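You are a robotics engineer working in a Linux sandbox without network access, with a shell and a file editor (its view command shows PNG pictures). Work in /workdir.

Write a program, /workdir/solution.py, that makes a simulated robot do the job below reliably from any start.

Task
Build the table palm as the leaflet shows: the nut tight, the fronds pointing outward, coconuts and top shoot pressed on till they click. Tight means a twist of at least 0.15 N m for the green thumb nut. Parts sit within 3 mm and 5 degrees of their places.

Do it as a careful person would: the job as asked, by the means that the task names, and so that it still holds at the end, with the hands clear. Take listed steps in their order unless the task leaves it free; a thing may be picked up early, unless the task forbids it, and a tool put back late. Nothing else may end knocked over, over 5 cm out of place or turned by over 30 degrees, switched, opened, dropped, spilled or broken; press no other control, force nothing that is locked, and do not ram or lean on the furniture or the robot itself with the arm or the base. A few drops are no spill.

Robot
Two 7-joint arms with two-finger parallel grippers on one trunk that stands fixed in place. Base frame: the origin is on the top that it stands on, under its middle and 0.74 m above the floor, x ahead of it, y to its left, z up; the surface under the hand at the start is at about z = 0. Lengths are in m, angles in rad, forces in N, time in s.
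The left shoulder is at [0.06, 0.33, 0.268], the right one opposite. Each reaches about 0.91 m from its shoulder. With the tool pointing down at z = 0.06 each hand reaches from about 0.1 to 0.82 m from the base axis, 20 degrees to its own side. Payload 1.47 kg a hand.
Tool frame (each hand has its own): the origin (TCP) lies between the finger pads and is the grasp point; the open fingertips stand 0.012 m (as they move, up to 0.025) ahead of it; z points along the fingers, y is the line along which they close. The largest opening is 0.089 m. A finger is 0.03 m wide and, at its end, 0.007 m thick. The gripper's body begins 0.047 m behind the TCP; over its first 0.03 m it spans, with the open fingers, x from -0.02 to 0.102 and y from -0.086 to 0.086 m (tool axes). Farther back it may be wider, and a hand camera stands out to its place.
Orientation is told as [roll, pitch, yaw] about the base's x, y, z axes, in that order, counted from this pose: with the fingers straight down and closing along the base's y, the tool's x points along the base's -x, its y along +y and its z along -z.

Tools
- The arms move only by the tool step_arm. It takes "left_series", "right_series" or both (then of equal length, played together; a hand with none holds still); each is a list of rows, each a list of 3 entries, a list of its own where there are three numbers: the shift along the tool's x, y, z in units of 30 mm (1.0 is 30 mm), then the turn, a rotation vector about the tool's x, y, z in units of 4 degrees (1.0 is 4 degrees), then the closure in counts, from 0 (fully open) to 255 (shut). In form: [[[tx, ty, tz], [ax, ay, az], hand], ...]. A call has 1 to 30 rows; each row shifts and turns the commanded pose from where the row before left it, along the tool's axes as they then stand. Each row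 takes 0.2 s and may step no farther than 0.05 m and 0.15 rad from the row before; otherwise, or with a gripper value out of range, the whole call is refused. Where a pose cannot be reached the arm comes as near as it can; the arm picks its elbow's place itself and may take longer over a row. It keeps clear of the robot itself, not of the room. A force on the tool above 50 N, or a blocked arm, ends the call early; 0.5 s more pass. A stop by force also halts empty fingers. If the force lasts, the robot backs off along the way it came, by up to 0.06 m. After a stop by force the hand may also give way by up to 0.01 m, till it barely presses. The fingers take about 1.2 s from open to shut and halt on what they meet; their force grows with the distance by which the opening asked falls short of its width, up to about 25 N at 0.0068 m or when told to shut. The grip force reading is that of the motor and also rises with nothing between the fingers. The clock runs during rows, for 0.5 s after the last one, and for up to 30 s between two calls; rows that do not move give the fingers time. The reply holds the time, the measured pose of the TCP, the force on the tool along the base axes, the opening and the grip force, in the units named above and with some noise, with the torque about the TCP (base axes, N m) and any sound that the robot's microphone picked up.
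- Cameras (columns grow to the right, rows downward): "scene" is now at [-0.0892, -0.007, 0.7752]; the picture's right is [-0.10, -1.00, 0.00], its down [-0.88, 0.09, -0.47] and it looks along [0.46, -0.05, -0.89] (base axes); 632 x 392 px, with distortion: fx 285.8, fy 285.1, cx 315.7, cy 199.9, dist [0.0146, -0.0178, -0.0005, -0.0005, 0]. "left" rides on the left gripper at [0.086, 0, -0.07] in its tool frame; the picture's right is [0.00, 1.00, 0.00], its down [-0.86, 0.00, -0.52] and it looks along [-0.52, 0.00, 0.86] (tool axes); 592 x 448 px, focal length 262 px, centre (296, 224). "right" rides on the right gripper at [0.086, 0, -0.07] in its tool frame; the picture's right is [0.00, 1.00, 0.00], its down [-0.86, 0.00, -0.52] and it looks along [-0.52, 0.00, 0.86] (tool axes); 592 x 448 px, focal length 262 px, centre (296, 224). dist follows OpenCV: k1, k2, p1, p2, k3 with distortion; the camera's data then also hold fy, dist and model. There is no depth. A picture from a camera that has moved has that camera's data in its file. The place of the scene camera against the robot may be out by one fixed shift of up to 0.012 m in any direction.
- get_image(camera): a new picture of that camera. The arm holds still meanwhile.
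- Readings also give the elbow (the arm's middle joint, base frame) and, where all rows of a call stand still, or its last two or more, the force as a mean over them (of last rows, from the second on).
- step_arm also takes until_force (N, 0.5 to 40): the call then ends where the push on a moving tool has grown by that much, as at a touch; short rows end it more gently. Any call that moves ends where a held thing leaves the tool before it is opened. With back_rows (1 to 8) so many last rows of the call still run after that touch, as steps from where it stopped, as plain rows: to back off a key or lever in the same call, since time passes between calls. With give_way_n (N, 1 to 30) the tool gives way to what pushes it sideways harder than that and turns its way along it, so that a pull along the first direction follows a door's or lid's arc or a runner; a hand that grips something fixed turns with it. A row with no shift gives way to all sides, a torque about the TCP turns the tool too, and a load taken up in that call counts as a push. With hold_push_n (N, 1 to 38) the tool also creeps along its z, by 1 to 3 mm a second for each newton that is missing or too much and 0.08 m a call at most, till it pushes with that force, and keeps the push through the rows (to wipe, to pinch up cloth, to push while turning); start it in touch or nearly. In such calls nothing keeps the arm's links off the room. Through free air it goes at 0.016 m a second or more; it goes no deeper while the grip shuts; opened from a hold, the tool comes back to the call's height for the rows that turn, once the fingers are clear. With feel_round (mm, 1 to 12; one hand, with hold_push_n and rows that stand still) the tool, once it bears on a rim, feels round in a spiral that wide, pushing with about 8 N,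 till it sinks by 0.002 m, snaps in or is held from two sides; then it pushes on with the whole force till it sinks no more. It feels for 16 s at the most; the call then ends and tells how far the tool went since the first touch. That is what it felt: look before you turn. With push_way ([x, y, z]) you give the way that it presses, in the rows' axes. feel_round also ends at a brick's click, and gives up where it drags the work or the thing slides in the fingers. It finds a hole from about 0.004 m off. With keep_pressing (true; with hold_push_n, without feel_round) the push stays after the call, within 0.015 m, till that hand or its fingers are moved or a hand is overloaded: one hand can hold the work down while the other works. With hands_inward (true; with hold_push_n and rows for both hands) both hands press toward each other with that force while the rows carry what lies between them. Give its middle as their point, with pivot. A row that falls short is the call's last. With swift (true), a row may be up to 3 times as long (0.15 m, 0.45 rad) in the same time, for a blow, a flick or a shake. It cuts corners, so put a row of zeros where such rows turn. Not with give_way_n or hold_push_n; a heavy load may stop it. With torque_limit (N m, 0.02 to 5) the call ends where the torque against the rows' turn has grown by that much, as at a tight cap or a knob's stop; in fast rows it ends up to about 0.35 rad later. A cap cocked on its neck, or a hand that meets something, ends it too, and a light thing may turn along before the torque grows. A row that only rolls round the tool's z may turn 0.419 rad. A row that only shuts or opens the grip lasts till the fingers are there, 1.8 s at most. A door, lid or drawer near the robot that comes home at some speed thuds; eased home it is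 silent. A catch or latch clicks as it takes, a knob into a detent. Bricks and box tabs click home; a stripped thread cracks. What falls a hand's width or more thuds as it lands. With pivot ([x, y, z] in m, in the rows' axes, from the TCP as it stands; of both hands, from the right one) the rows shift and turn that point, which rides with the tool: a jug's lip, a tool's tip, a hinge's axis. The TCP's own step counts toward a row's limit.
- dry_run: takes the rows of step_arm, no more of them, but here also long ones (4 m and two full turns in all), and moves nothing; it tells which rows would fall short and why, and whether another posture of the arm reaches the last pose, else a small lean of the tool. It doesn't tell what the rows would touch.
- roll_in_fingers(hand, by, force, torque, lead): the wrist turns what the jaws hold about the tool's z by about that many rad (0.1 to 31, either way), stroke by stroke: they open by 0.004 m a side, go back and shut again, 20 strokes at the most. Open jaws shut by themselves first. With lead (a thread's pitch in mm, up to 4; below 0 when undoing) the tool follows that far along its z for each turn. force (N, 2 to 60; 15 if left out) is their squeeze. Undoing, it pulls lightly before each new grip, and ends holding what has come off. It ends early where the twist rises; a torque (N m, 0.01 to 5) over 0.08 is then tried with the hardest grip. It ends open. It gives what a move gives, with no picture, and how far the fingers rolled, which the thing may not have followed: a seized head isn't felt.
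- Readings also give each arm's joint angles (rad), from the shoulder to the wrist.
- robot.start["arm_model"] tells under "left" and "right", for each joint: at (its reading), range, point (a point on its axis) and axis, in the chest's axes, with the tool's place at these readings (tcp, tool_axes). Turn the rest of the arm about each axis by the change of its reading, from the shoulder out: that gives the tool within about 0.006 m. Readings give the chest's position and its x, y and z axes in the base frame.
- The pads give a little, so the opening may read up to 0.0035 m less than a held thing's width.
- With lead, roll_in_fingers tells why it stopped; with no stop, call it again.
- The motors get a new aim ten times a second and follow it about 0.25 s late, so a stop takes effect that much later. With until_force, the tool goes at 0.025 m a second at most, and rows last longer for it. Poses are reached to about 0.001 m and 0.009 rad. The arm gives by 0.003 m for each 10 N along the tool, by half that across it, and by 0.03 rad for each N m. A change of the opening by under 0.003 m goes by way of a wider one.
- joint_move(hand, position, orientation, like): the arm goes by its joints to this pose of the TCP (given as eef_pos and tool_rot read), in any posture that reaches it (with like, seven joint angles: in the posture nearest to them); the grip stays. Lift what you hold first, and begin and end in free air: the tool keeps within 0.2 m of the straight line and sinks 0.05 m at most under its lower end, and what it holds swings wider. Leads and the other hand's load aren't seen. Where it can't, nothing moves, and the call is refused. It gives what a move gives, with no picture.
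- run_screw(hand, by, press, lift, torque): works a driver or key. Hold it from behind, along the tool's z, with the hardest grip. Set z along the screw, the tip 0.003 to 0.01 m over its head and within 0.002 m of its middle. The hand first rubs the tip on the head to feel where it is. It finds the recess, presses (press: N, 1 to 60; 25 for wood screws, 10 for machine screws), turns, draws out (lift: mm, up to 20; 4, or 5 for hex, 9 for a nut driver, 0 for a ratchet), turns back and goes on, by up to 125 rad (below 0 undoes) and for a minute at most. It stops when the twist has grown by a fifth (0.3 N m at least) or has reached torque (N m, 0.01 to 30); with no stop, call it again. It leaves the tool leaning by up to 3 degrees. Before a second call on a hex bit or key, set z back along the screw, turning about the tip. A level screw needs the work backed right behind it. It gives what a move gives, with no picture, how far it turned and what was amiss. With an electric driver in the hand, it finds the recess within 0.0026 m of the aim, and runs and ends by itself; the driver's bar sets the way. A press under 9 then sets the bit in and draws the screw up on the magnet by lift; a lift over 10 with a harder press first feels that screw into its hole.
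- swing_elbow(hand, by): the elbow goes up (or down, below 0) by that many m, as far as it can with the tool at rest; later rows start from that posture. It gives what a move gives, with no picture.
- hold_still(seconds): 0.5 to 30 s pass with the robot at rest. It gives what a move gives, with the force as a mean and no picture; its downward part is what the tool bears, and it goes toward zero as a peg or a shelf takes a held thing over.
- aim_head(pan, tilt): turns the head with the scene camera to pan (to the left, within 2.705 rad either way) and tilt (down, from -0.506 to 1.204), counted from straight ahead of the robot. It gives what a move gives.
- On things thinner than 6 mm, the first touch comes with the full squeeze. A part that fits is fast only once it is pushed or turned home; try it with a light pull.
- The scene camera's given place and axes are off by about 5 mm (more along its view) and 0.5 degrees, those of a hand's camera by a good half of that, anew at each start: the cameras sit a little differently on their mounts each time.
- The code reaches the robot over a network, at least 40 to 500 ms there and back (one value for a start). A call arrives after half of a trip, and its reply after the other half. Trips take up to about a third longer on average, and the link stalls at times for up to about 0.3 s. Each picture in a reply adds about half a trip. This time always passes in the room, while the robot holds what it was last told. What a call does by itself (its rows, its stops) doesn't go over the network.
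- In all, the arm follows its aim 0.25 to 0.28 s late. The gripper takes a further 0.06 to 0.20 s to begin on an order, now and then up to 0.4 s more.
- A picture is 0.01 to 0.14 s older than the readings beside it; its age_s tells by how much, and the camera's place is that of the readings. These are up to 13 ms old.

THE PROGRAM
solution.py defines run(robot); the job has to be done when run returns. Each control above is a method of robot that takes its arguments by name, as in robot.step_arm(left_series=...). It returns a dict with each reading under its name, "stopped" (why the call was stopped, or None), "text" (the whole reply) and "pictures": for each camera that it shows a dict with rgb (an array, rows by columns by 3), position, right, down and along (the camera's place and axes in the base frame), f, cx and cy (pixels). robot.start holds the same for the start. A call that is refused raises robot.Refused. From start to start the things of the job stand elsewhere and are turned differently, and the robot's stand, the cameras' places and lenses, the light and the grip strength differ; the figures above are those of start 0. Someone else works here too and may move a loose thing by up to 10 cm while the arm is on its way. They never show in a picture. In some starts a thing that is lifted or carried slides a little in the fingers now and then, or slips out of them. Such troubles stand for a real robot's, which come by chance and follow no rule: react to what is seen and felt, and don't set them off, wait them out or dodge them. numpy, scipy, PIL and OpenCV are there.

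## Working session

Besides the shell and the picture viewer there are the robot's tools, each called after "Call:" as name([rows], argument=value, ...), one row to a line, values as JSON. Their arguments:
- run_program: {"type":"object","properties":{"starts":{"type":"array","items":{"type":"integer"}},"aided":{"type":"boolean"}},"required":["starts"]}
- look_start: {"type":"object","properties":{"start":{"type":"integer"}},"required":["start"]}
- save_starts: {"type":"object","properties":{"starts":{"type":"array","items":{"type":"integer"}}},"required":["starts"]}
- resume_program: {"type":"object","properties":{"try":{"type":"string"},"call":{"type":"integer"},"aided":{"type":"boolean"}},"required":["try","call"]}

Start 0 reads:
time: 0.0
left_eef_pos: [0.4491, 0.1112, 0.2593]
left_tool_rot: [0.0, 0.0, 0.0]
left_ft_force: [0.1, -0.4, -0.6]
left_moment: [0.01, -0.03, 0.0]
left_finger_gap: 0.0888
left_gripper_force: 0.0
left_joint angles: [0.471, -0.096, 0.04, 2.056, 0.003, 1.182, -2.632]
left_elbow: [0.0804, 0.3159, 0.5654]
right_eef_pos: [0.3995, -0.2337, 0.3025]
right_tool_rot: [0.0, 0.0, 0.0]
right_ft_force: [0.1, 0.3, 0.1]
right_moment: [0.01, -0.01, 0.01]
right_finger_gap: 0.0885
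right_gripper_force: 0.1
right_joint angles: [1.332, -0.679, -0.785, 2.217, -0.464, 1.456, -2.414]
right_elbow: [0.0584, -0.4873, 0.5181]
chest position: [0.0001, 0.0001, 0.268]
chest axes: [[1.0, 0.0, 0.0], [0.0, 1.0, 0.0], [0.0, 0.0, 1.0]]
head pan, tilt: [-0.099, 1.087]
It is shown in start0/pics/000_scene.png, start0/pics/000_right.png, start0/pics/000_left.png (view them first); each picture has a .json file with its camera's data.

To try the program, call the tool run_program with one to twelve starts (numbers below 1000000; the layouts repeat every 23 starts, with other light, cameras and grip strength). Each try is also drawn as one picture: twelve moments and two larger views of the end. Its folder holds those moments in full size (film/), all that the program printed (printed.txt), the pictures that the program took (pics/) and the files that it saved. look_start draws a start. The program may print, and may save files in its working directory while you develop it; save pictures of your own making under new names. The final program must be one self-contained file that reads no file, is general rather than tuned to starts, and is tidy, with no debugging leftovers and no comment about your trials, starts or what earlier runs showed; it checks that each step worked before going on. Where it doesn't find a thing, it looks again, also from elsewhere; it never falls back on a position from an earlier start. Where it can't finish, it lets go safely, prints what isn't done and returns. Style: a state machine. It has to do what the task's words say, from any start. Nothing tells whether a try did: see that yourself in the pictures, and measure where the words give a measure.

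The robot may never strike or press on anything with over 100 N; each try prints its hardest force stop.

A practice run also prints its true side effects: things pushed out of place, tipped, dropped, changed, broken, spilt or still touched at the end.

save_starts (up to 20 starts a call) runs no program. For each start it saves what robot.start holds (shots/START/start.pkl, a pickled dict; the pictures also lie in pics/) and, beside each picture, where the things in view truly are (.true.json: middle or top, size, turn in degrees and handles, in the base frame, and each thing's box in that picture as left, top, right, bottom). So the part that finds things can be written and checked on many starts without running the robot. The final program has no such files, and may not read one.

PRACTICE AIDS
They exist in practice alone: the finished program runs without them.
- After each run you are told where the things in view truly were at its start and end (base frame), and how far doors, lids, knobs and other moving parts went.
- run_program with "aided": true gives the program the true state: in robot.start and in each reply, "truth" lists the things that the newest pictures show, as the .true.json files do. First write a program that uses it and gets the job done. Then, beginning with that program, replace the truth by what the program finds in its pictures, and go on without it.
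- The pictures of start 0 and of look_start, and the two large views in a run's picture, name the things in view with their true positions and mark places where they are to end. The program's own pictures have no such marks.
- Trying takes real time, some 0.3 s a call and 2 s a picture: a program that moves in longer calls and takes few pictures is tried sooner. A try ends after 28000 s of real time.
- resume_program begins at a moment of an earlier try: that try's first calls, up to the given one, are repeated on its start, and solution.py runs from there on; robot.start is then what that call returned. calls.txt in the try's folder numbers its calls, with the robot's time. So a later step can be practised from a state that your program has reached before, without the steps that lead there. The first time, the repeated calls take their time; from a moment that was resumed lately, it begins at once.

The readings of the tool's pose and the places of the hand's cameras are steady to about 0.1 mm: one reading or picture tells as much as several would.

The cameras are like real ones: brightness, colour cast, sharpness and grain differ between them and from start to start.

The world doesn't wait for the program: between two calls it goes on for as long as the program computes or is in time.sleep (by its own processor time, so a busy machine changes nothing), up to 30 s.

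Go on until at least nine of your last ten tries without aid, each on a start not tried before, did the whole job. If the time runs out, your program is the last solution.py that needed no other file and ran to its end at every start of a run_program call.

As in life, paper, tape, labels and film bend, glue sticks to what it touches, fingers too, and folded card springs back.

```bash
cd /workdir; ls -laR . | head -50; cat start0/pics/*.json; nproc; free -g; python3 -c "import cv2, scipy, numpy; print(cv2.__version__, scipy.__version__, numpy.__version__)"; pip list 2>/dev/null
```

```text
.:
total 16
drwxr-xr-x  4 agent agent 4096 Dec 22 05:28 .
drwxr-xr-x 22 root  root  4096 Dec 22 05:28 ..
drwxr-xr-x  2 agent agent 4096 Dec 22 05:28 pics
drwxr-xr-x  3 agent agent 4096 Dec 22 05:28 start0

./pics:
total 8
drwxr-xr-x 2 agent agent 4096 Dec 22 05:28 .
drwxr-xr-x 4 agent agent 4096 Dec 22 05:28 ..

./start0:
total 12
drwxr-xr-x 3 agent agent 4096 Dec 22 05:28 .
drwxr-xr-x 4 agent agent 4096 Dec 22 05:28 ..
drwxr-xr-x 2 agent agent 4096 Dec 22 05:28 pics

./start0/pics:
total 1028
drwxr-xr-x 2 agent agent   4096 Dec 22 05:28 .
drwxr-xr-x 3 agent agent   4096 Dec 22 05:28 ..
-rw-r--r-- 1 agent agent    195 Jan  1  1970 000_left.json
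-rw-r--r-- 1 agent agent 325512 Jan  1  1970 000_left.png
-rw-r--r-- 1 agent agent    195 Jan  1  1970 000_right.json
-rw-r--r-- 1 agent agent 355619 Jan  1  1970 000_right.png
-rw-r--r-- 1 agent agent    279 Jan  1  1970 000_scene.json
-rw-r--r-- 1 agent agent 347701 Jan  1  1970 000_scene.png
{"position": [0.3636, 0.111, 0.3296], "right": [-0.0003, 1.0, 0.0017], "down": [0.8556, -0.0007, 0.5176], "along": [0.5176, 0.0016, -0.8556], "f": 262.1, "cx": 296.0, "cy": 224.0, "age_s": 0.023}{"position": [0.3127, -0.2336, 0.3715], "right": [0.0003, 1.0, 0.0013], "down": [0.8552, -0.0009, 0.5182], "along": [0.5182, 0.001, -0.8552], "f": 262.1, "cx": 296.0, "cy": 224.0, "age_s": 0.043}{"position": [-0.0892, -0.007, 0.7752], "right": [-0.0993, -0.9951, 0.0], "down": [-0.8809, 0.0879, -0.465], "along": [0.4627, -0.0462, -0.8853], "f": 285.8, "cx": 315.7, "cy": 199.9, "fy": 285.1, "dist": [0.0146, -0.0178, -0.0005, -0.0005, 0], "model": "radial", "age_s": 0.046}2
               total        used        free      shared  buff/cache   available
Mem:               3           0           3           0           0           3
Swap:              0           0           0
4.12.0 1.16.1 2.3.5
```

View /workdir/start0/pics/000_scene.png

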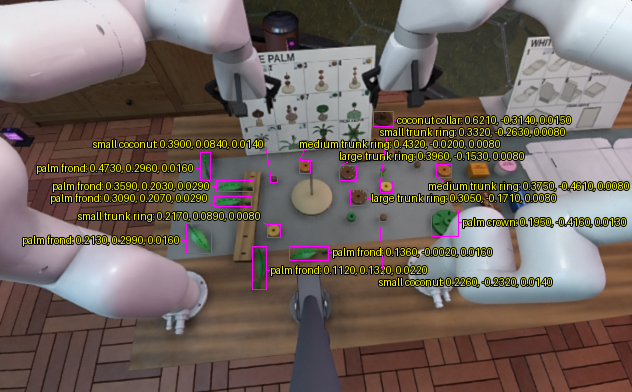

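View /workdir/start0/pics/000_right.png

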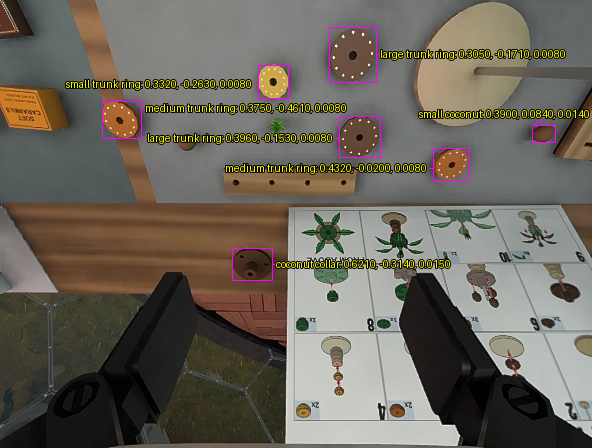

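View /workdir/start0/pics/000_left.png

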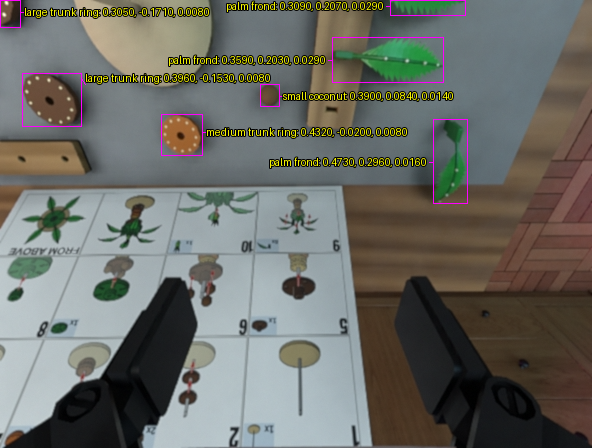

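Call:
save_starts(starts=[0,1,2,3,4,5,6,7,8,9,10,11])

```text
shots/0: start.pkl, pics/000_scene.true.json, pics/000_right.true.json, pics/000_left.true.json
shots/1: start.pkl, pics/000_scene.true.json, pics/000_right.true.json, pics/000_left.true.json
shots/2: start.pkl, pics/000_scene.true.json, pics/000_right.true.json, pics/000_left.true.json
shots/3: start.pkl, pics/000_scene.true.json, pics/000_right.true.json, pics/000_left.true.json
shots/4: start.pkl, pics/000_scene.true.json, pics/000_right.true.json, pics/000_left.true.json
shots/5: start.pkl, pics/000_scene.true.json, pics/000_right.true.json, pics/000_left.true.json
shots/6: start.pkl, pics/000_scene.true.json, pics/000_right.true.json, pics/000_left.true.json
shots/7: start.pkl, pics/000_scene.true.json, pics/000_right.true.json, pics/000_left.true.json
shots/8: start.pkl, pics/000_scene.true.json, pics/000_right.true.json, pics/000_left.true.json
shots/9: start.pkl, pics/000_scene.true.json, pics/000_right.true.json, pics/000_left.true.json
shots/10: start.pkl, pics/000_scene.true.json, pics/000_right.true.json, pics/000_left.true.json
shots/11: start.pkl, pics/000_scene.true.json, pics/000_right.true.json, pics/000_left.true.json
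```

Call:
look_start(start=1)

```text
time: 0.0
left_eef_pos: [0.4269, 0.278, 0.2767]
left_tool_rot: [0.0, 0.0, 0.0]
left_ft_force: [0.2, 0.6, 0.0]
left_moment: [0.01, 0.02, 0.02]
left_finger_gap: 0.0886
left_gripper_force: 0.1
left_joint angles: [0.524, -0.386, -0.33, 2.258, -0.129, 1.251, -2.883]
left_elbow: [0.0118, 0.3781, 0.5589]
right_eef_pos: [0.443, -0.1339, 0.2451]
right_tool_rot: [0.0, 0.0, 0.0]
right_ft_force: [0.8, 0.3, 0.4]
right_moment: [-0.02, -0.01, -0.05]
right_finger_gap: 0.089
right_gripper_force: 0.0
right_joint angles: [0.822, -0.148, -0.332, 2.145, -0.052, 1.138, -2.625]
right_elbow: [0.0755, -0.3358, 0.564]
chest position: [-0.0001, 0.0001, 0.268]
chest axes: [[1.0, 0.0, 0.0], [0.0, 1.0, 0.0], [0.0, 0.0, 1.0]]
head pan, tilt: [-0.105, 1.094]
pictures: runs/002_start1/pics/000_scene.png, runs/002_start1/pics/000_right.png, runs/002_start1/pics/000_left.png
```

```bash
cd /workdir; ls -R shots/0 runs; cat shots/0/pics/000_scene.true.json; echo; python3 -c "
import pickle
d=pickle.load(open('shots/0/start.pkl','rb'))
for k,v in d.items():
    if k!='pictures': print(k, repr(v))
for k,v in d['pictures'].items(): print(k,{a:(b if a!='rgb' else b.shape) for a,b in v.items()})
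"
```

```text
runs:
002_start1

runs/002_start1:
pics

runs/002_start1/pics:
000_left.json
000_left.png
000_right.json
000_right.png
000_scene.json
000_scene.png

shots/0:
pics
start.pkl

shots/0/pics:
000_left.json
000_left.png
000_left.true.json
000_right.json
000_right.png
000_right.true.json
000_scene.json
000_scene.png
000_scene.true.json
{"time_s": 0.0, "things": [{"name": "large trunk ring", "centre": [0.396, -0.153, 0.008], "size": [0.05, 0.048, 0.016], "yaw": -84.0, "tilt": 0, "foot_top_z": [0.0, 0.016], "box": [339, 165, 356, 180]}, {"name": "large trunk ring", "centre": [0.305, -0.171, 0.008], "size": [0.05, 0.048, 0.016], "yaw": -85.0, "tilt": 0, "foot_top_z": [0.0, 0.016], "box": [350, 189, 367, 205]}, {"name": "medium trunk ring", "centre": [0.375, -0.461, 0.008], "size": [0.042, 0.04, 0.016], "yaw": 152.0, "tilt": 0, "foot_top_z": [0.0, 0.016], "box": [436, 164, 451, 177]}, {"name": "medium trunk ring", "centre": [0.432, -0.02, 0.008], "size": [0.042, 0.04, 0.016], "yaw": -125.0, "tilt": 0, "foot_top_z": [0.0, 0.016], "box": [299, 160, 310, 173]}, {"name": "small trunk ring", "centre": [0.217, 0.089, 0.008], "size": [0.034, 0.032, 0.016], "yaw": -163.0, "tilt": 0, "foot_top_z": [0.0, 0.016], "box": [267, 224, 280, 237]}, {"name": "small trunk ring", "centre": [0.332, -0.263, 0.008], "size": [0.034, 0.032, 0.016], "yaw": -101.0, "tilt": 0, "foot_top_z": [0.0, 0.016], "box": [380, 181, 392, 192]}, {"name": "coconut collar", "centre": [0.621, -0.314, 0.015], "size": [0.07, 0.069, 0.03], "yaw": 69.0, "tilt": 0, "foot_top_z": [0.0, 0.03], "box": [373, 111, 393, 126]}, {"name": "palm crown", "centre": [0.195, -0.416, 0.013], "size": [0.086, 0.085, 0.026], "yaw": 34.0, "tilt": 0, "foot_top_z": [0.0, 0.026], "box": [431, 209, 458, 236]}, {"name": "palm frond", "centre":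 [0.112, 0.132, 0.022], "size": [0.11, 0.035, 0.049], "yaw": -1.0, "tilt": 157, "foot_top_z": [-0.011, 0.056], "box": [252, 246, 266, 289]}, {"name": "palm frond", "centre": [0.213, 0.299, 0.016], "size": [0.11, 0.035, 0.049], "yaw": -142.0, "tilt": 11, "foot_top_z": [-0.019, 0.05], "box": [186, 223, 211, 253]}, {"name": "palm frond", "centre": [0.136, -0.002, 0.016], "size": [0.11, 0.035, 0.049], "yaw": 93.0, "tilt": 11, "foot_top_z": [-0.019, 0.05], "box": [289, 246, 328, 260]}, {"name": "palm frond", "centre": [0.309, 0.207, 0.029], "size": [0.11, 0.035, 0.049], "yaw": 85.0, "tilt": 2, "foot_top_z": [0.003, 0.055], "box": [214, 196, 251, 206]}, {"name": "palm frond", "centre": [0.359, 0.203, 0.029], "size": [0.11, 0.035, 0.049], "yaw": 85.0, "tilt": 2, "foot_top_z": [0.003, 0.055], "box": [216, 180, 253, 191]}, {"name": "palm frond", "centre": [0.473, 0.296, 0.016], "size": [0.11, 0.035, 0.049], "yaw": 8.0, "tilt": 11, "foot_top_z": [-0.019, 0.05], "box": [200, 152, 210, 180]}, {"name": "small coconut", "centre": [0.39, 0.084, 0.014], "size": [0.021, 0.02, 0.028], "yaw": 152.0, "tilt": 0, "foot_top_z": [0.0, 0.028], "box": [270, 175, 277, 182]}, {"name": "small coconut", "centre": [0.226, -0.232, 0.014], "size": [0.021, 0.02, 0.028], "yaw": 74.0, "tilt": 0, "foot_top_z": [0.0, 0.028], "box": [379, 213, 387, 221]}]}
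stopped None
text 'time: 0.0\nleft_eef_pos: [0.4491, 0.1112, 0.2593]\nleft_tool_rot: [0.0, 0.0, 0.0]\nleft_ft_force: [0.1, -0.4, -0.6]\nleft_moment: [0.01, -0.03, 0.0]\nleft_finger_gap: 0.0888\nleft_gripper_force: 0.0\nleft_joint angles: [0.471, -0.096, 0.04, 2.056, 0.003, 1.182, -2.632]\nleft_elbow: [0.0804, 0.3159, 0.5654]\nright_eef_pos: [0.3995, -0.2337, 0.3025]\nright_tool_rot: [0.0, 0.0, 0.0]\nright_ft_force: [0.1, 0.3, 0.1]\nright_moment: [0.01, -0.01, 0.01]\nright_finger_gap: 0.0885\nright_gripper_force: 0.1\nright_joint angles: [1.332, -0.679, -0.785, 2.217, -0.464, 1.456, -2.414]\nright_elbow: [0.0584, -0.4873, 0.5181]\nchest position: [0.0001, 0.0001, 0.268]\nchest axes: [[1.0, 0.0, 0.0], [0.0, 1.0, 0.0], [0.0, 0.0, 1.0]]\nhead pan, tilt: [-0.099, 1.087]'
time 0.0
left_eef_pos [0.4491, 0.1112, 0.2593]
left_tool_rot [0.0, 0.0, 0.0]
left_ft_force [0.1, -0.4, -0.6]
left_moment [0.01, -0.03, 0.0]
left_finger_gap 0.0888
left_gripper_force 0.0
left_joint angles [0.471, -0.096, 0.04, 2.056, 0.003, 1.182, -2.632]
left_elbow [0.0804, 0.3159, 0.5654]
right_eef_pos [0.3995, -0.2337, 0.3025]
right_tool_rot [0.0, 0.0, 0.0]
right_ft_force [0.1, 0.3, 0.1]
right_moment [0.01, -0.01, 0.01]
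right_finger_gap 0.0885
right_gripper_force 0.1
right_joint angles [1.332, -0.679, -0.785, 2.217, -0.464, 1.456, -2.414]
right_elbow [0.0584, -0.4873, 0.5181]
chest position [0.0001, 0.0001, 0.268]
chest axes [[1.0, 0.0, 0.0], [0.0, 1.0, 0.0], [0.0, 0.0, 1.0]]
head pan, tilt [-0.099, 1.087]
arm_model {'left': {'at': [0.47037, -0.09564, 0.04014, 2.05635, 0.00401, 1.18089, -2.63265], 'range': [[-3.05433, 3.05433], [-2.02458, 2.05949], [-3.05433, 3.05433], [-0.05236, 3.15905], [-3.05433, 3.05433], [-1.65806, 3.10669], [-3.05433, 3.05433]], 'point': [[0.06, 0.33, 0.0], [0.06, 0.33, 0.0], [0.035, 0.3427, 0.2917], [0.0806, 0.3171, 0.2967], [0.3829, 0.1482, 0.2382], [0.3829, 0.1482, 0.2382], [0.4492, 0.1112, 0.1412]], 'axis': [[0.0, 0.0, -1.0], [0.4532, 0.8914, 0.0], [0.0852, -0.0433, -0.9954], [0.4885, 0.8726, 0.0038], [-0.8078, 0.4505, 0.3802], [0.4871, 0.8733, 0.0001], [0.0, -0.0001, 1.0]], 'slides': [False, False, False, False, False, False, False], 'tcp': [0.4492, 0.1112, -0.0086], 'tool_axes': [[-1.0, -0.0001, 0.0], [-0.0001, 1.0, 0.0001], [0.0, 0.0001, -1.0]]}, 'right': {'at': [1.33238, -0.67893, -0.7861, 2.21657, -0.46461, 1.4563, -2.41362], 'range': [[-3.05433, 3.05433], [-2.02458, 2.05949], [-3.05433, 3.05433], [-0.05236, 3.15905], [-3.05433, 3.05433], [-1.65806, 3.10669], [-3.05433, 3.05433]], 'point': [[0.06, -0.33, 0.0], [0.06, -0.33, 0.0], [0.0165, -0.5088, 0.2281], [0.0595, -0.4895, 0.2514], [0.3426, -0.2839, 0.2812], [0.3426, -0.2839, 0.2812], [0.3994, -0.2334, 0.1842]], 'axis': [[0.0, 0.0, 1.0], [-0.9717, 0.2362, 0.0], [-0.1483, -0.6102, 0.7783], [-0.5566, 0.702, 0.4443], [0.7421, 0.6605, -0.114], [-0.6649, 0.7469, -0.0009], [0.0007, -0.0005, -1.0]], 'slides': [False, False, False, False, False, False, False], 'tcp': [0.3995, -0.2335, 0.0344], 'tool_axes': [[-1.0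, 0.0006, -0.0007], [0.0006, 1.0, -0.0005], [0.0007, -0.0005, -1.0]]}}
scene {'position': array([-0.0892, -0.007 ,  0.7752]), 'right': array([-0.0993, -0.9951,  0.    ]), 'down': array([-0.8809,  0.0879, -0.465 ]), 'along': array([ 0.4627, -0.0462, -0.8853]), 'f': 285.8, 'cx': 315.7, 'cy': 199.9, 'fy': 285.1, 'dist': array([ 0.0146, -0.0178, -0.0005, -0.0005,  0.    ]), 'model': 'radial', 'age_s': 0.046, 'rgb': (392, 632, 3)}
right {'position': array([ 0.3127, -0.2336,  0.3715]), 'right': array([3.0e-04, 1.0e+00, 1.3e-03]), 'down': array([ 0.8552, -0.0009,  0.5182]), 'along': array([ 0.5182,  0.001 , -0.8552]), 'f': 262.1, 'cx': 296.0, 'cy': 224.0, 'age_s': 0.043, 'rgb': (448, 592, 3)}
left {'position': array([0.3636, 0.111 , 0.3296]), 'right': array([-3.0e-04,  1.0e+00,  1.7e-03]), 'down': array([ 8.556e-01, -7.000e-04,  5.176e-01]), 'along': array([ 0.5176,  0.0016, -0.8556]), 'f': 262.1, 'cx': 296.0, 'cy': 224.0, 'age_s': 0.023, 'rgb': (448, 592, 3)}
```

View /workdir/runs/002_start1/pics/000_scene.png

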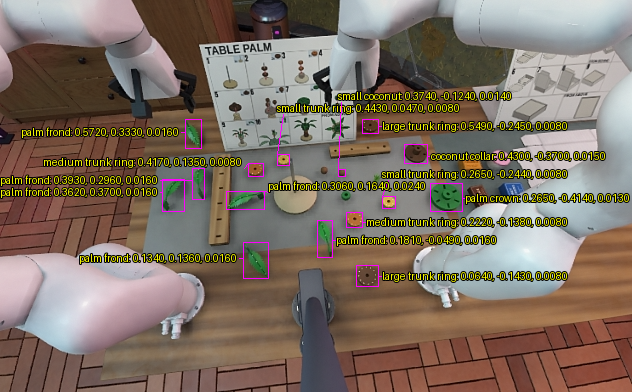

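```bash
cd /workdir; mkdir -p v; cat > up.py <<'E'
import sys, cv2
# usage: up.py in out scale [x0 y0 x1 y1] [rot]
a=sys.argv
im=cv2.imread(a[1]); s=float(a[3])
if len(a)>=8:
    x0,y0,x1,y1=map(int,a[4:8]); im=im[y0:y1,x0:x1]
if a[-1]=='rot': im=im[::-1,::-1]
cv2.imwrite(a[2],cv2.resize(im,None,fx=s,fy=s,interpolation=cv2.INTER_CUBIC))
E
python3 up.py shots/0/pics/000_scene.png v/a.png 4 160 30 540 310
python3 up.py shots/0/pics/000_right.png v/b.png 2.5 rot
for i in 0 1 2 3 4 5 6 7 8 9 10 11; do python3 -c "
import json
n={}
for c in ['scene','left','right']:
    for t in json.load(open('shots/$i/pics/000_%s.true.json'%c))['things']:
        n[(t['name'],tuple(t['centre']))]=t
print($i)
for k in sorted(n): t=n[k]; print('  ',t['name'],t['centre'],t['yaw'],t['tilt'], t.get('handles',''))
"; done | head -120
```

```text
0
   coconut collar [0.621, -0.314, 0.015] 69.0 0 
   large trunk ring [0.305, -0.171, 0.008] -85.0 0 
   large trunk ring [0.396, -0.153, 0.008] -84.0 0 
   medium trunk ring [0.375, -0.461, 0.008] 152.0 0 
   medium trunk ring [0.432, -0.02, 0.008] -125.0 0 
   palm crown [0.195, -0.416, 0.013] 34.0 0 
   palm frond [0.112, 0.132, 0.022] -1.0 157 
   palm frond [0.136, -0.002, 0.016] 93.0 11 
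   palm frond [0.213, 0.299, 0.016] -142.0 11 
   palm frond [0.309, 0.207, 0.029] 85.0 2 
   palm frond [0.359, 0.203, 0.029] 85.0 2 
   palm frond [0.473, 0.296, 0.016] 8.0 11 
   small coconut [0.226, -0.232, 0.014] 74.0 0 
   small coconut [0.39, 0.084, 0.014] 152.0 0 
   small trunk ring [0.217, 0.089, 0.008] -163.0 0 
   small trunk ring [0.332, -0.263, 0.008] -101.0 0 
1
   coconut collar [0.43, -0.37, 0.015] -21.0 0 
   large trunk ring [0.064, -0.143, 0.008] -33.0 0 
   large trunk ring [0.549, -0.245, 0.008] -159.0 0 
   medium trunk ring [0.222, -0.138, 0.008] 147.0 0 
   medium trunk ring [0.417, 0.135, 0.008] -147.0 0 
   palm crown [0.265, -0.414, 0.013] -6.0 0 
   palm frond [0.134, 0.136, 0.016] -148.0 11 
   palm frond [0.181, -0.049, 0.016] 10.0 11 
   palm frond [0.306, 0.164, 0.024] 109.0 1 
   palm frond [0.362, 0.37, 0.016] -20.0 11 
   palm frond [0.393, 0.296, 0.016] 5.0 11 
   palm frond [0.572, 0.333, 0.016] -155.0 11 
   small coconut [0.374, -0.124, 0.014] 20.0 0 
   small coconut [0.626, -0.231, 0.014] 79.0 0 
   small trunk ring [0.265, -0.244, 0.008] -41.0 0 
   small trunk ring [0.443, 0.047, 0.008] 30.0 0 
2
   coconut collar [0.322, 0.06, 0.015] -147.0 0 
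   large trunk ring [0.149, 0.196, 0.008] -60.0 0 
   large trunk ring [0.345, -0.147, 0.008] 111.0 0 
   medium trunk ring [0.172, -0.069, 0.008] -143.0 0 
   medium trunk ring [0.221, 0.241, 0.008] 72.0 0 
   palm crown [0.03, 0.144, 0.013] -168.0 0 
   palm frond [0.429, 0.489, 0.016] -147.0 11 
   palm frond [0.505, 0.607, 0.016] 38.0 11 
   palm frond [0.645, 0.445, 0.029] 42.0 2 
   palm frond [0.678, 0.408, 0.029] 42.0 2 
   palm frond [0.803, 0.419, 0.016] 46.0 11 
   palm frond [0.896, 0.324, 0.016] -54.0 11 
   small coconut [0.554, 0.17, 0.014] 27.0 0 
   small coconut [0.623, 0.298, 0.014] -48.0 0 
   small trunk ring [0.278, 0.199, 0.008] 98.0 0 
   small trunk ring [0.584, 0.328, 0.008] -155.0 0 
3
   coconut collar [0.134, 0.471, 0.015] -95.0 0 
   large trunk ring [0.376, 0.172, 0.008] -172.0 0 
   large trunk ring [0.379, 0.31, 0.008] -18.0 0 
   medium trunk ring [0.43, 0.406, 0.008] -126.0 0 
   palm crown [0.251, 0.084, 0.013] 82.0 0 
   palm frond [0.086, 0.609, 0.016] 133.0 11 
   palm frond [0.152, 0.814, 0.016] -61.0 11 
   palm frond [0.358, 0.619, 0.009] -170.0 67 
   palm frond [0.366, 0.837, 0.016] 57.0 11 
   palm frond [0.416, 0.581, 0.016] -179.0 11 
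   palm frond [0.511, 0.766, 0.016] 53.0 11 
   small coconut [0.202, 0.539, 0.014] 88.0 0 
   small coconut [0.298, 0.294, 0.014] 108.0 0 
   small coconut [0.458, 0.531, 0.014] 109.0 0 
   small trunk ring [0.115, 0.189, 0.008] -11.0 0 
   small trunk ring [0.287, 0.19, 0.008] 180.0 0 
4
   coconut collar [0.239, 0.049, 0.015] 137.0 0 
   large trunk ring [0.33, 0.098, 0.008] -134.0 0 
   large trunk ring [0.365, 0.214, 0.008] -48.0 0 
   medium trunk ring [0.192, 0.211, 0.008] -46.0 0 
   medium trunk ring [0.201, 0.296, 0.008] 54.0 0 
   palm crown [0.066, 0.107, 0.013] -45.0 0 
   palm frond [0.411, 0.572, 0.016] 71.0 11 
   palm frond [0.416, 0.388, 0.016] 93.0 11 
   palm frond [0.641, 0.458, 0.024] -157.0 1 
   palm frond [0.676, 0.585, 0.016] -72.0 11 
   palm frond [0.746, 0.379, 0.029] 46.0 2 
   palm frond [0.799, 0.461, 0.016] 142.0 11 
   small coconut [0.466, -0.114, 0.014] -7.0 0 
   small coconut [0.551, 0.171, 0.014] -159.0 0 
   small trunk ring [0.307, 0.319, 0.008] 37.0 0 
   small trunk ring [0.407, 0.136, 0.008] 40.0 0 
5
   coconut collar [0.407, -0.295, 0.015] -173.0 0 
   large trunk ring [0.286, -0.067, 0.008] -155.0 0 
   large trunk ring [0.363, -0.075, 0.008] -82.0 0 
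   medium trunk ring [0.208, -0.054, 0.008] -52.0 0 
   medium trunk ring [0.45, 0.011, 0.008] -172.0 0 
   palm crown [0.23, -0.26, 0.013] -90.0 0 
   palm frond [0.126, 0.214, 0.016] -174.0 11 
   palm frond [0.169, 0.11, 0.016] 59.0 11 
   palm frond [0.31, 0.333, 0.029] 90.0 2 
   palm frond [0.397, 0.418, 0.016] 66.0 11 
   palm frond [0.42, 0.189, 0.016] 170.0 11 
   palm frond [0.526, 0.416, 0.016] -140.0 11 
   small coconut [0.146, 0.003, 0.014] 63.0 0 
   small coconut [0.444, 0.105, 0.014] -162.0 0 
   small trunk ring [0.112, -0.159, 0.008] 109.0 0 
   small trunk ring [0.182, -0.17, 0.008] 16.0 0 
6
   coconut collar [0.299, -0.293, 0.015] -133.0 0 
   large trunk ring [0.319, -0.133, 0.008] 110.0 0 
   large trunk ring [0.507, -0.292, 0.008] 77.0 0 
   medium trunk ring [0.076, -0.167, 0.008] 161.0 0 
   medium trunk ring [0.218, 0.061, 0.008] 92.0 0 
   palm crown [0.132, -0.045, 0.013] 14.0 0 
   palm frond [0.068, 0.122, 0.016] 130.0 11 
   palm frond [0.21, 0.333, 0.029] 90.0 2 
   palm frond [0.26, 0.333, 0.029] 90.0 2 
   palm frond [0.36, 0.333, 0.029] 90.0 2 
   palm frond [0.426, 0.226, 0.016] 3.0 11 
   palm frond [0.581, 0.371, 0.016] -168.0 11 
   small coconut [0.377, -0.241, 0.014] -80.0 0 
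   small coconut [0.414, 0.162, 0.014] -60.0 0 
   small trunk ring [0.239, -0.13, 0.008] 93.0 0 
   small trunk ring [0.431, 0.072, 0.008] -90.0 0 
7Exception ignored on flushing sys.stdout:
BrokenPipeError: [Errno 32] Broken pipe
Exception ignored on flushing sys.stdout:
BrokenPipeError: [Errno 32] Broken pipe
Exception ignored on flushing sys.stdout:
BrokenPipeError: [Errno 32] Broken pipe
Exception ignored on flushing sys.stdout:
BrokenPipeError: [Errno 32] Broken pipe
```

View /workdir/v/a.png

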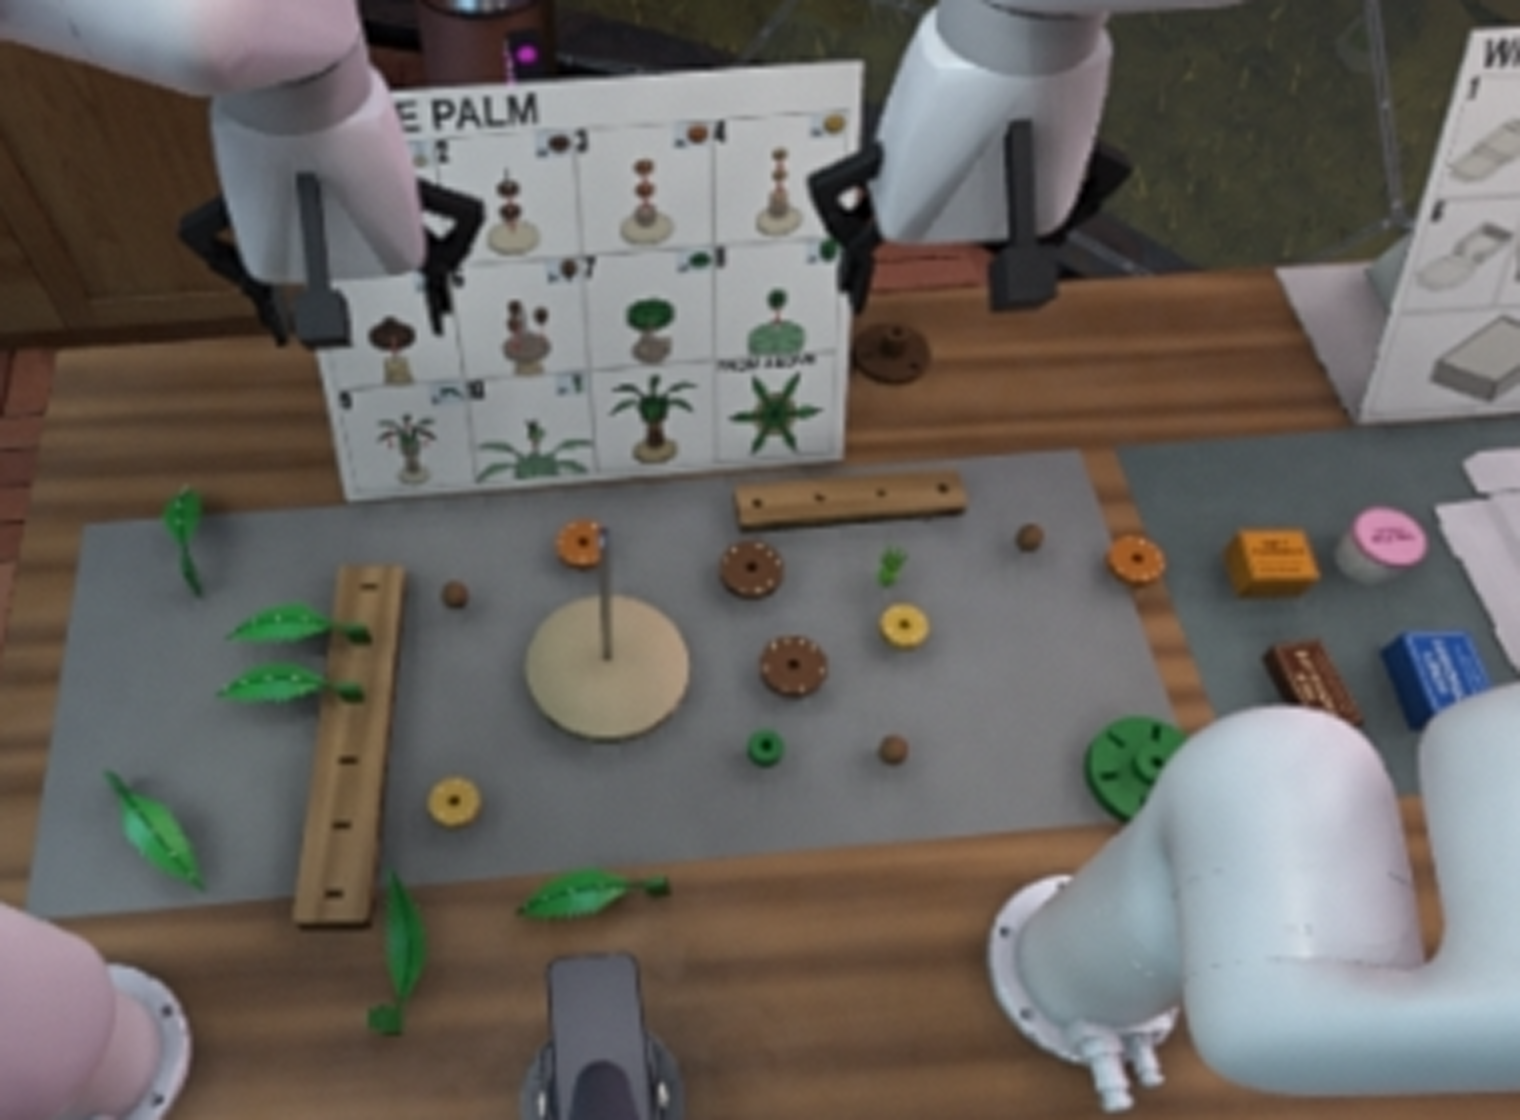

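View /workdir/v/b.png

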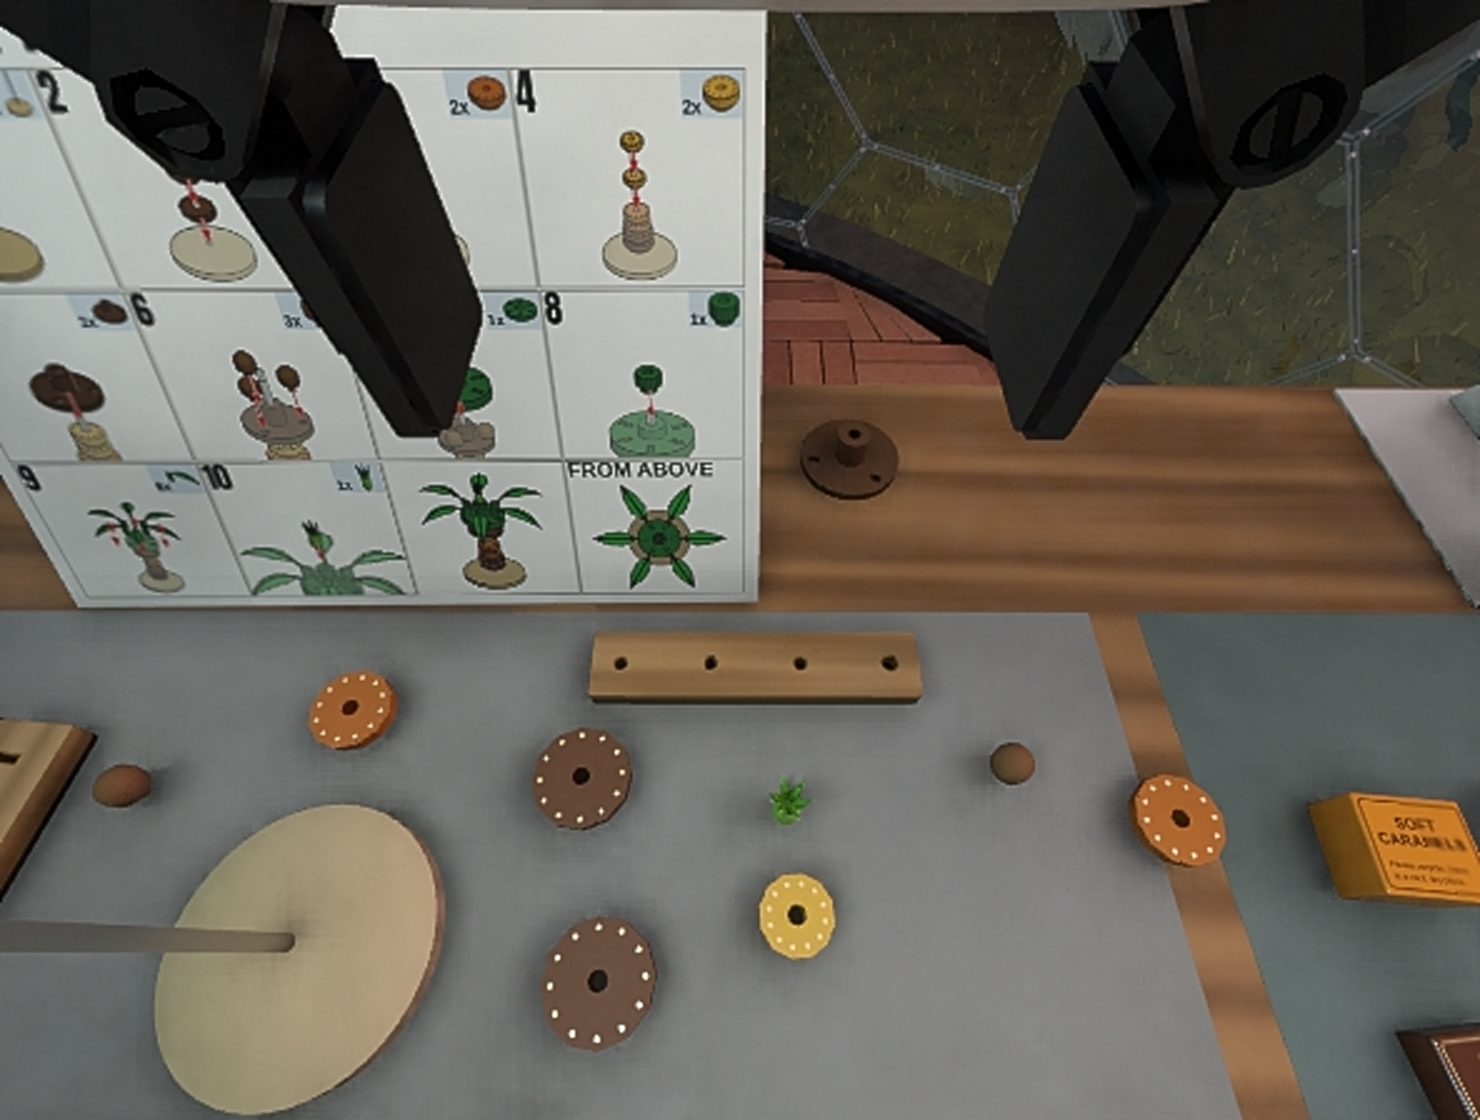

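Call:
save_starts(starts=[12,13,14,15,16,17,18,19,20,21,22])

```text
shots/12: start.pkl, pics/000_scene.true.json, pics/000_right.true.json, pics/000_left.true.json
shots/13: start.pkl, pics/000_scene.true.json, pics/000_right.true.json, pics/000_left.true.json
shots/14: start.pkl, pics/000_scene.true.json, pics/000_right.true.json, pics/000_left.true.json
shots/15: start.pkl, pics/000_scene.true.json, pics/000_right.true.json, pics/000_left.true.json
shots/16: start.pkl, pics/000_scene.true.json, pics/000_right.true.json, pics/000_left.true.json
shots/17: start.pkl, pics/000_scene.true.json, pics/000_right.true.json, pics/000_left.true.json
shots/18: start.pkl, pics/000_scene.true.json, pics/000_right.true.json, pics/000_left.true.json
shots/19: start.pkl, pics/000_scene.true.json, pics/000_right.true.json, pics/000_left.true.json
shots/20: start.pkl, pics/000_scene.true.json, pics/000_right.true.json, pics/000_left.true.json
shots/21: start.pkl, pics/000_scene.true.json, pics/000_right.true.json, pics/000_left.true.json
shots/22: start.pkl, pics/000_scene.true.json, pics/000_right.true.json, pics/000_left.true.json
```

```bash
cd /workdir; python3 -c "
import cv2, numpy as np
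for g in range(2):
    ims=[cv2.imread('shots/%d/pics/000_scene.png'%i) for i in range(g*6,g*6+6)]
    ims=[cv2.resize(i,None,fx=1.4,fy=1.4,interpolation=cv2.INTER_CUBIC) for i in ims]
    cv2.imwrite('v/m%d.png'%g,np.vstack([np.hstack(ims[0:2]),np.hstack(ims[2:4]),np.hstack(ims[4:6])]))
"
```

```text
(no output)
```

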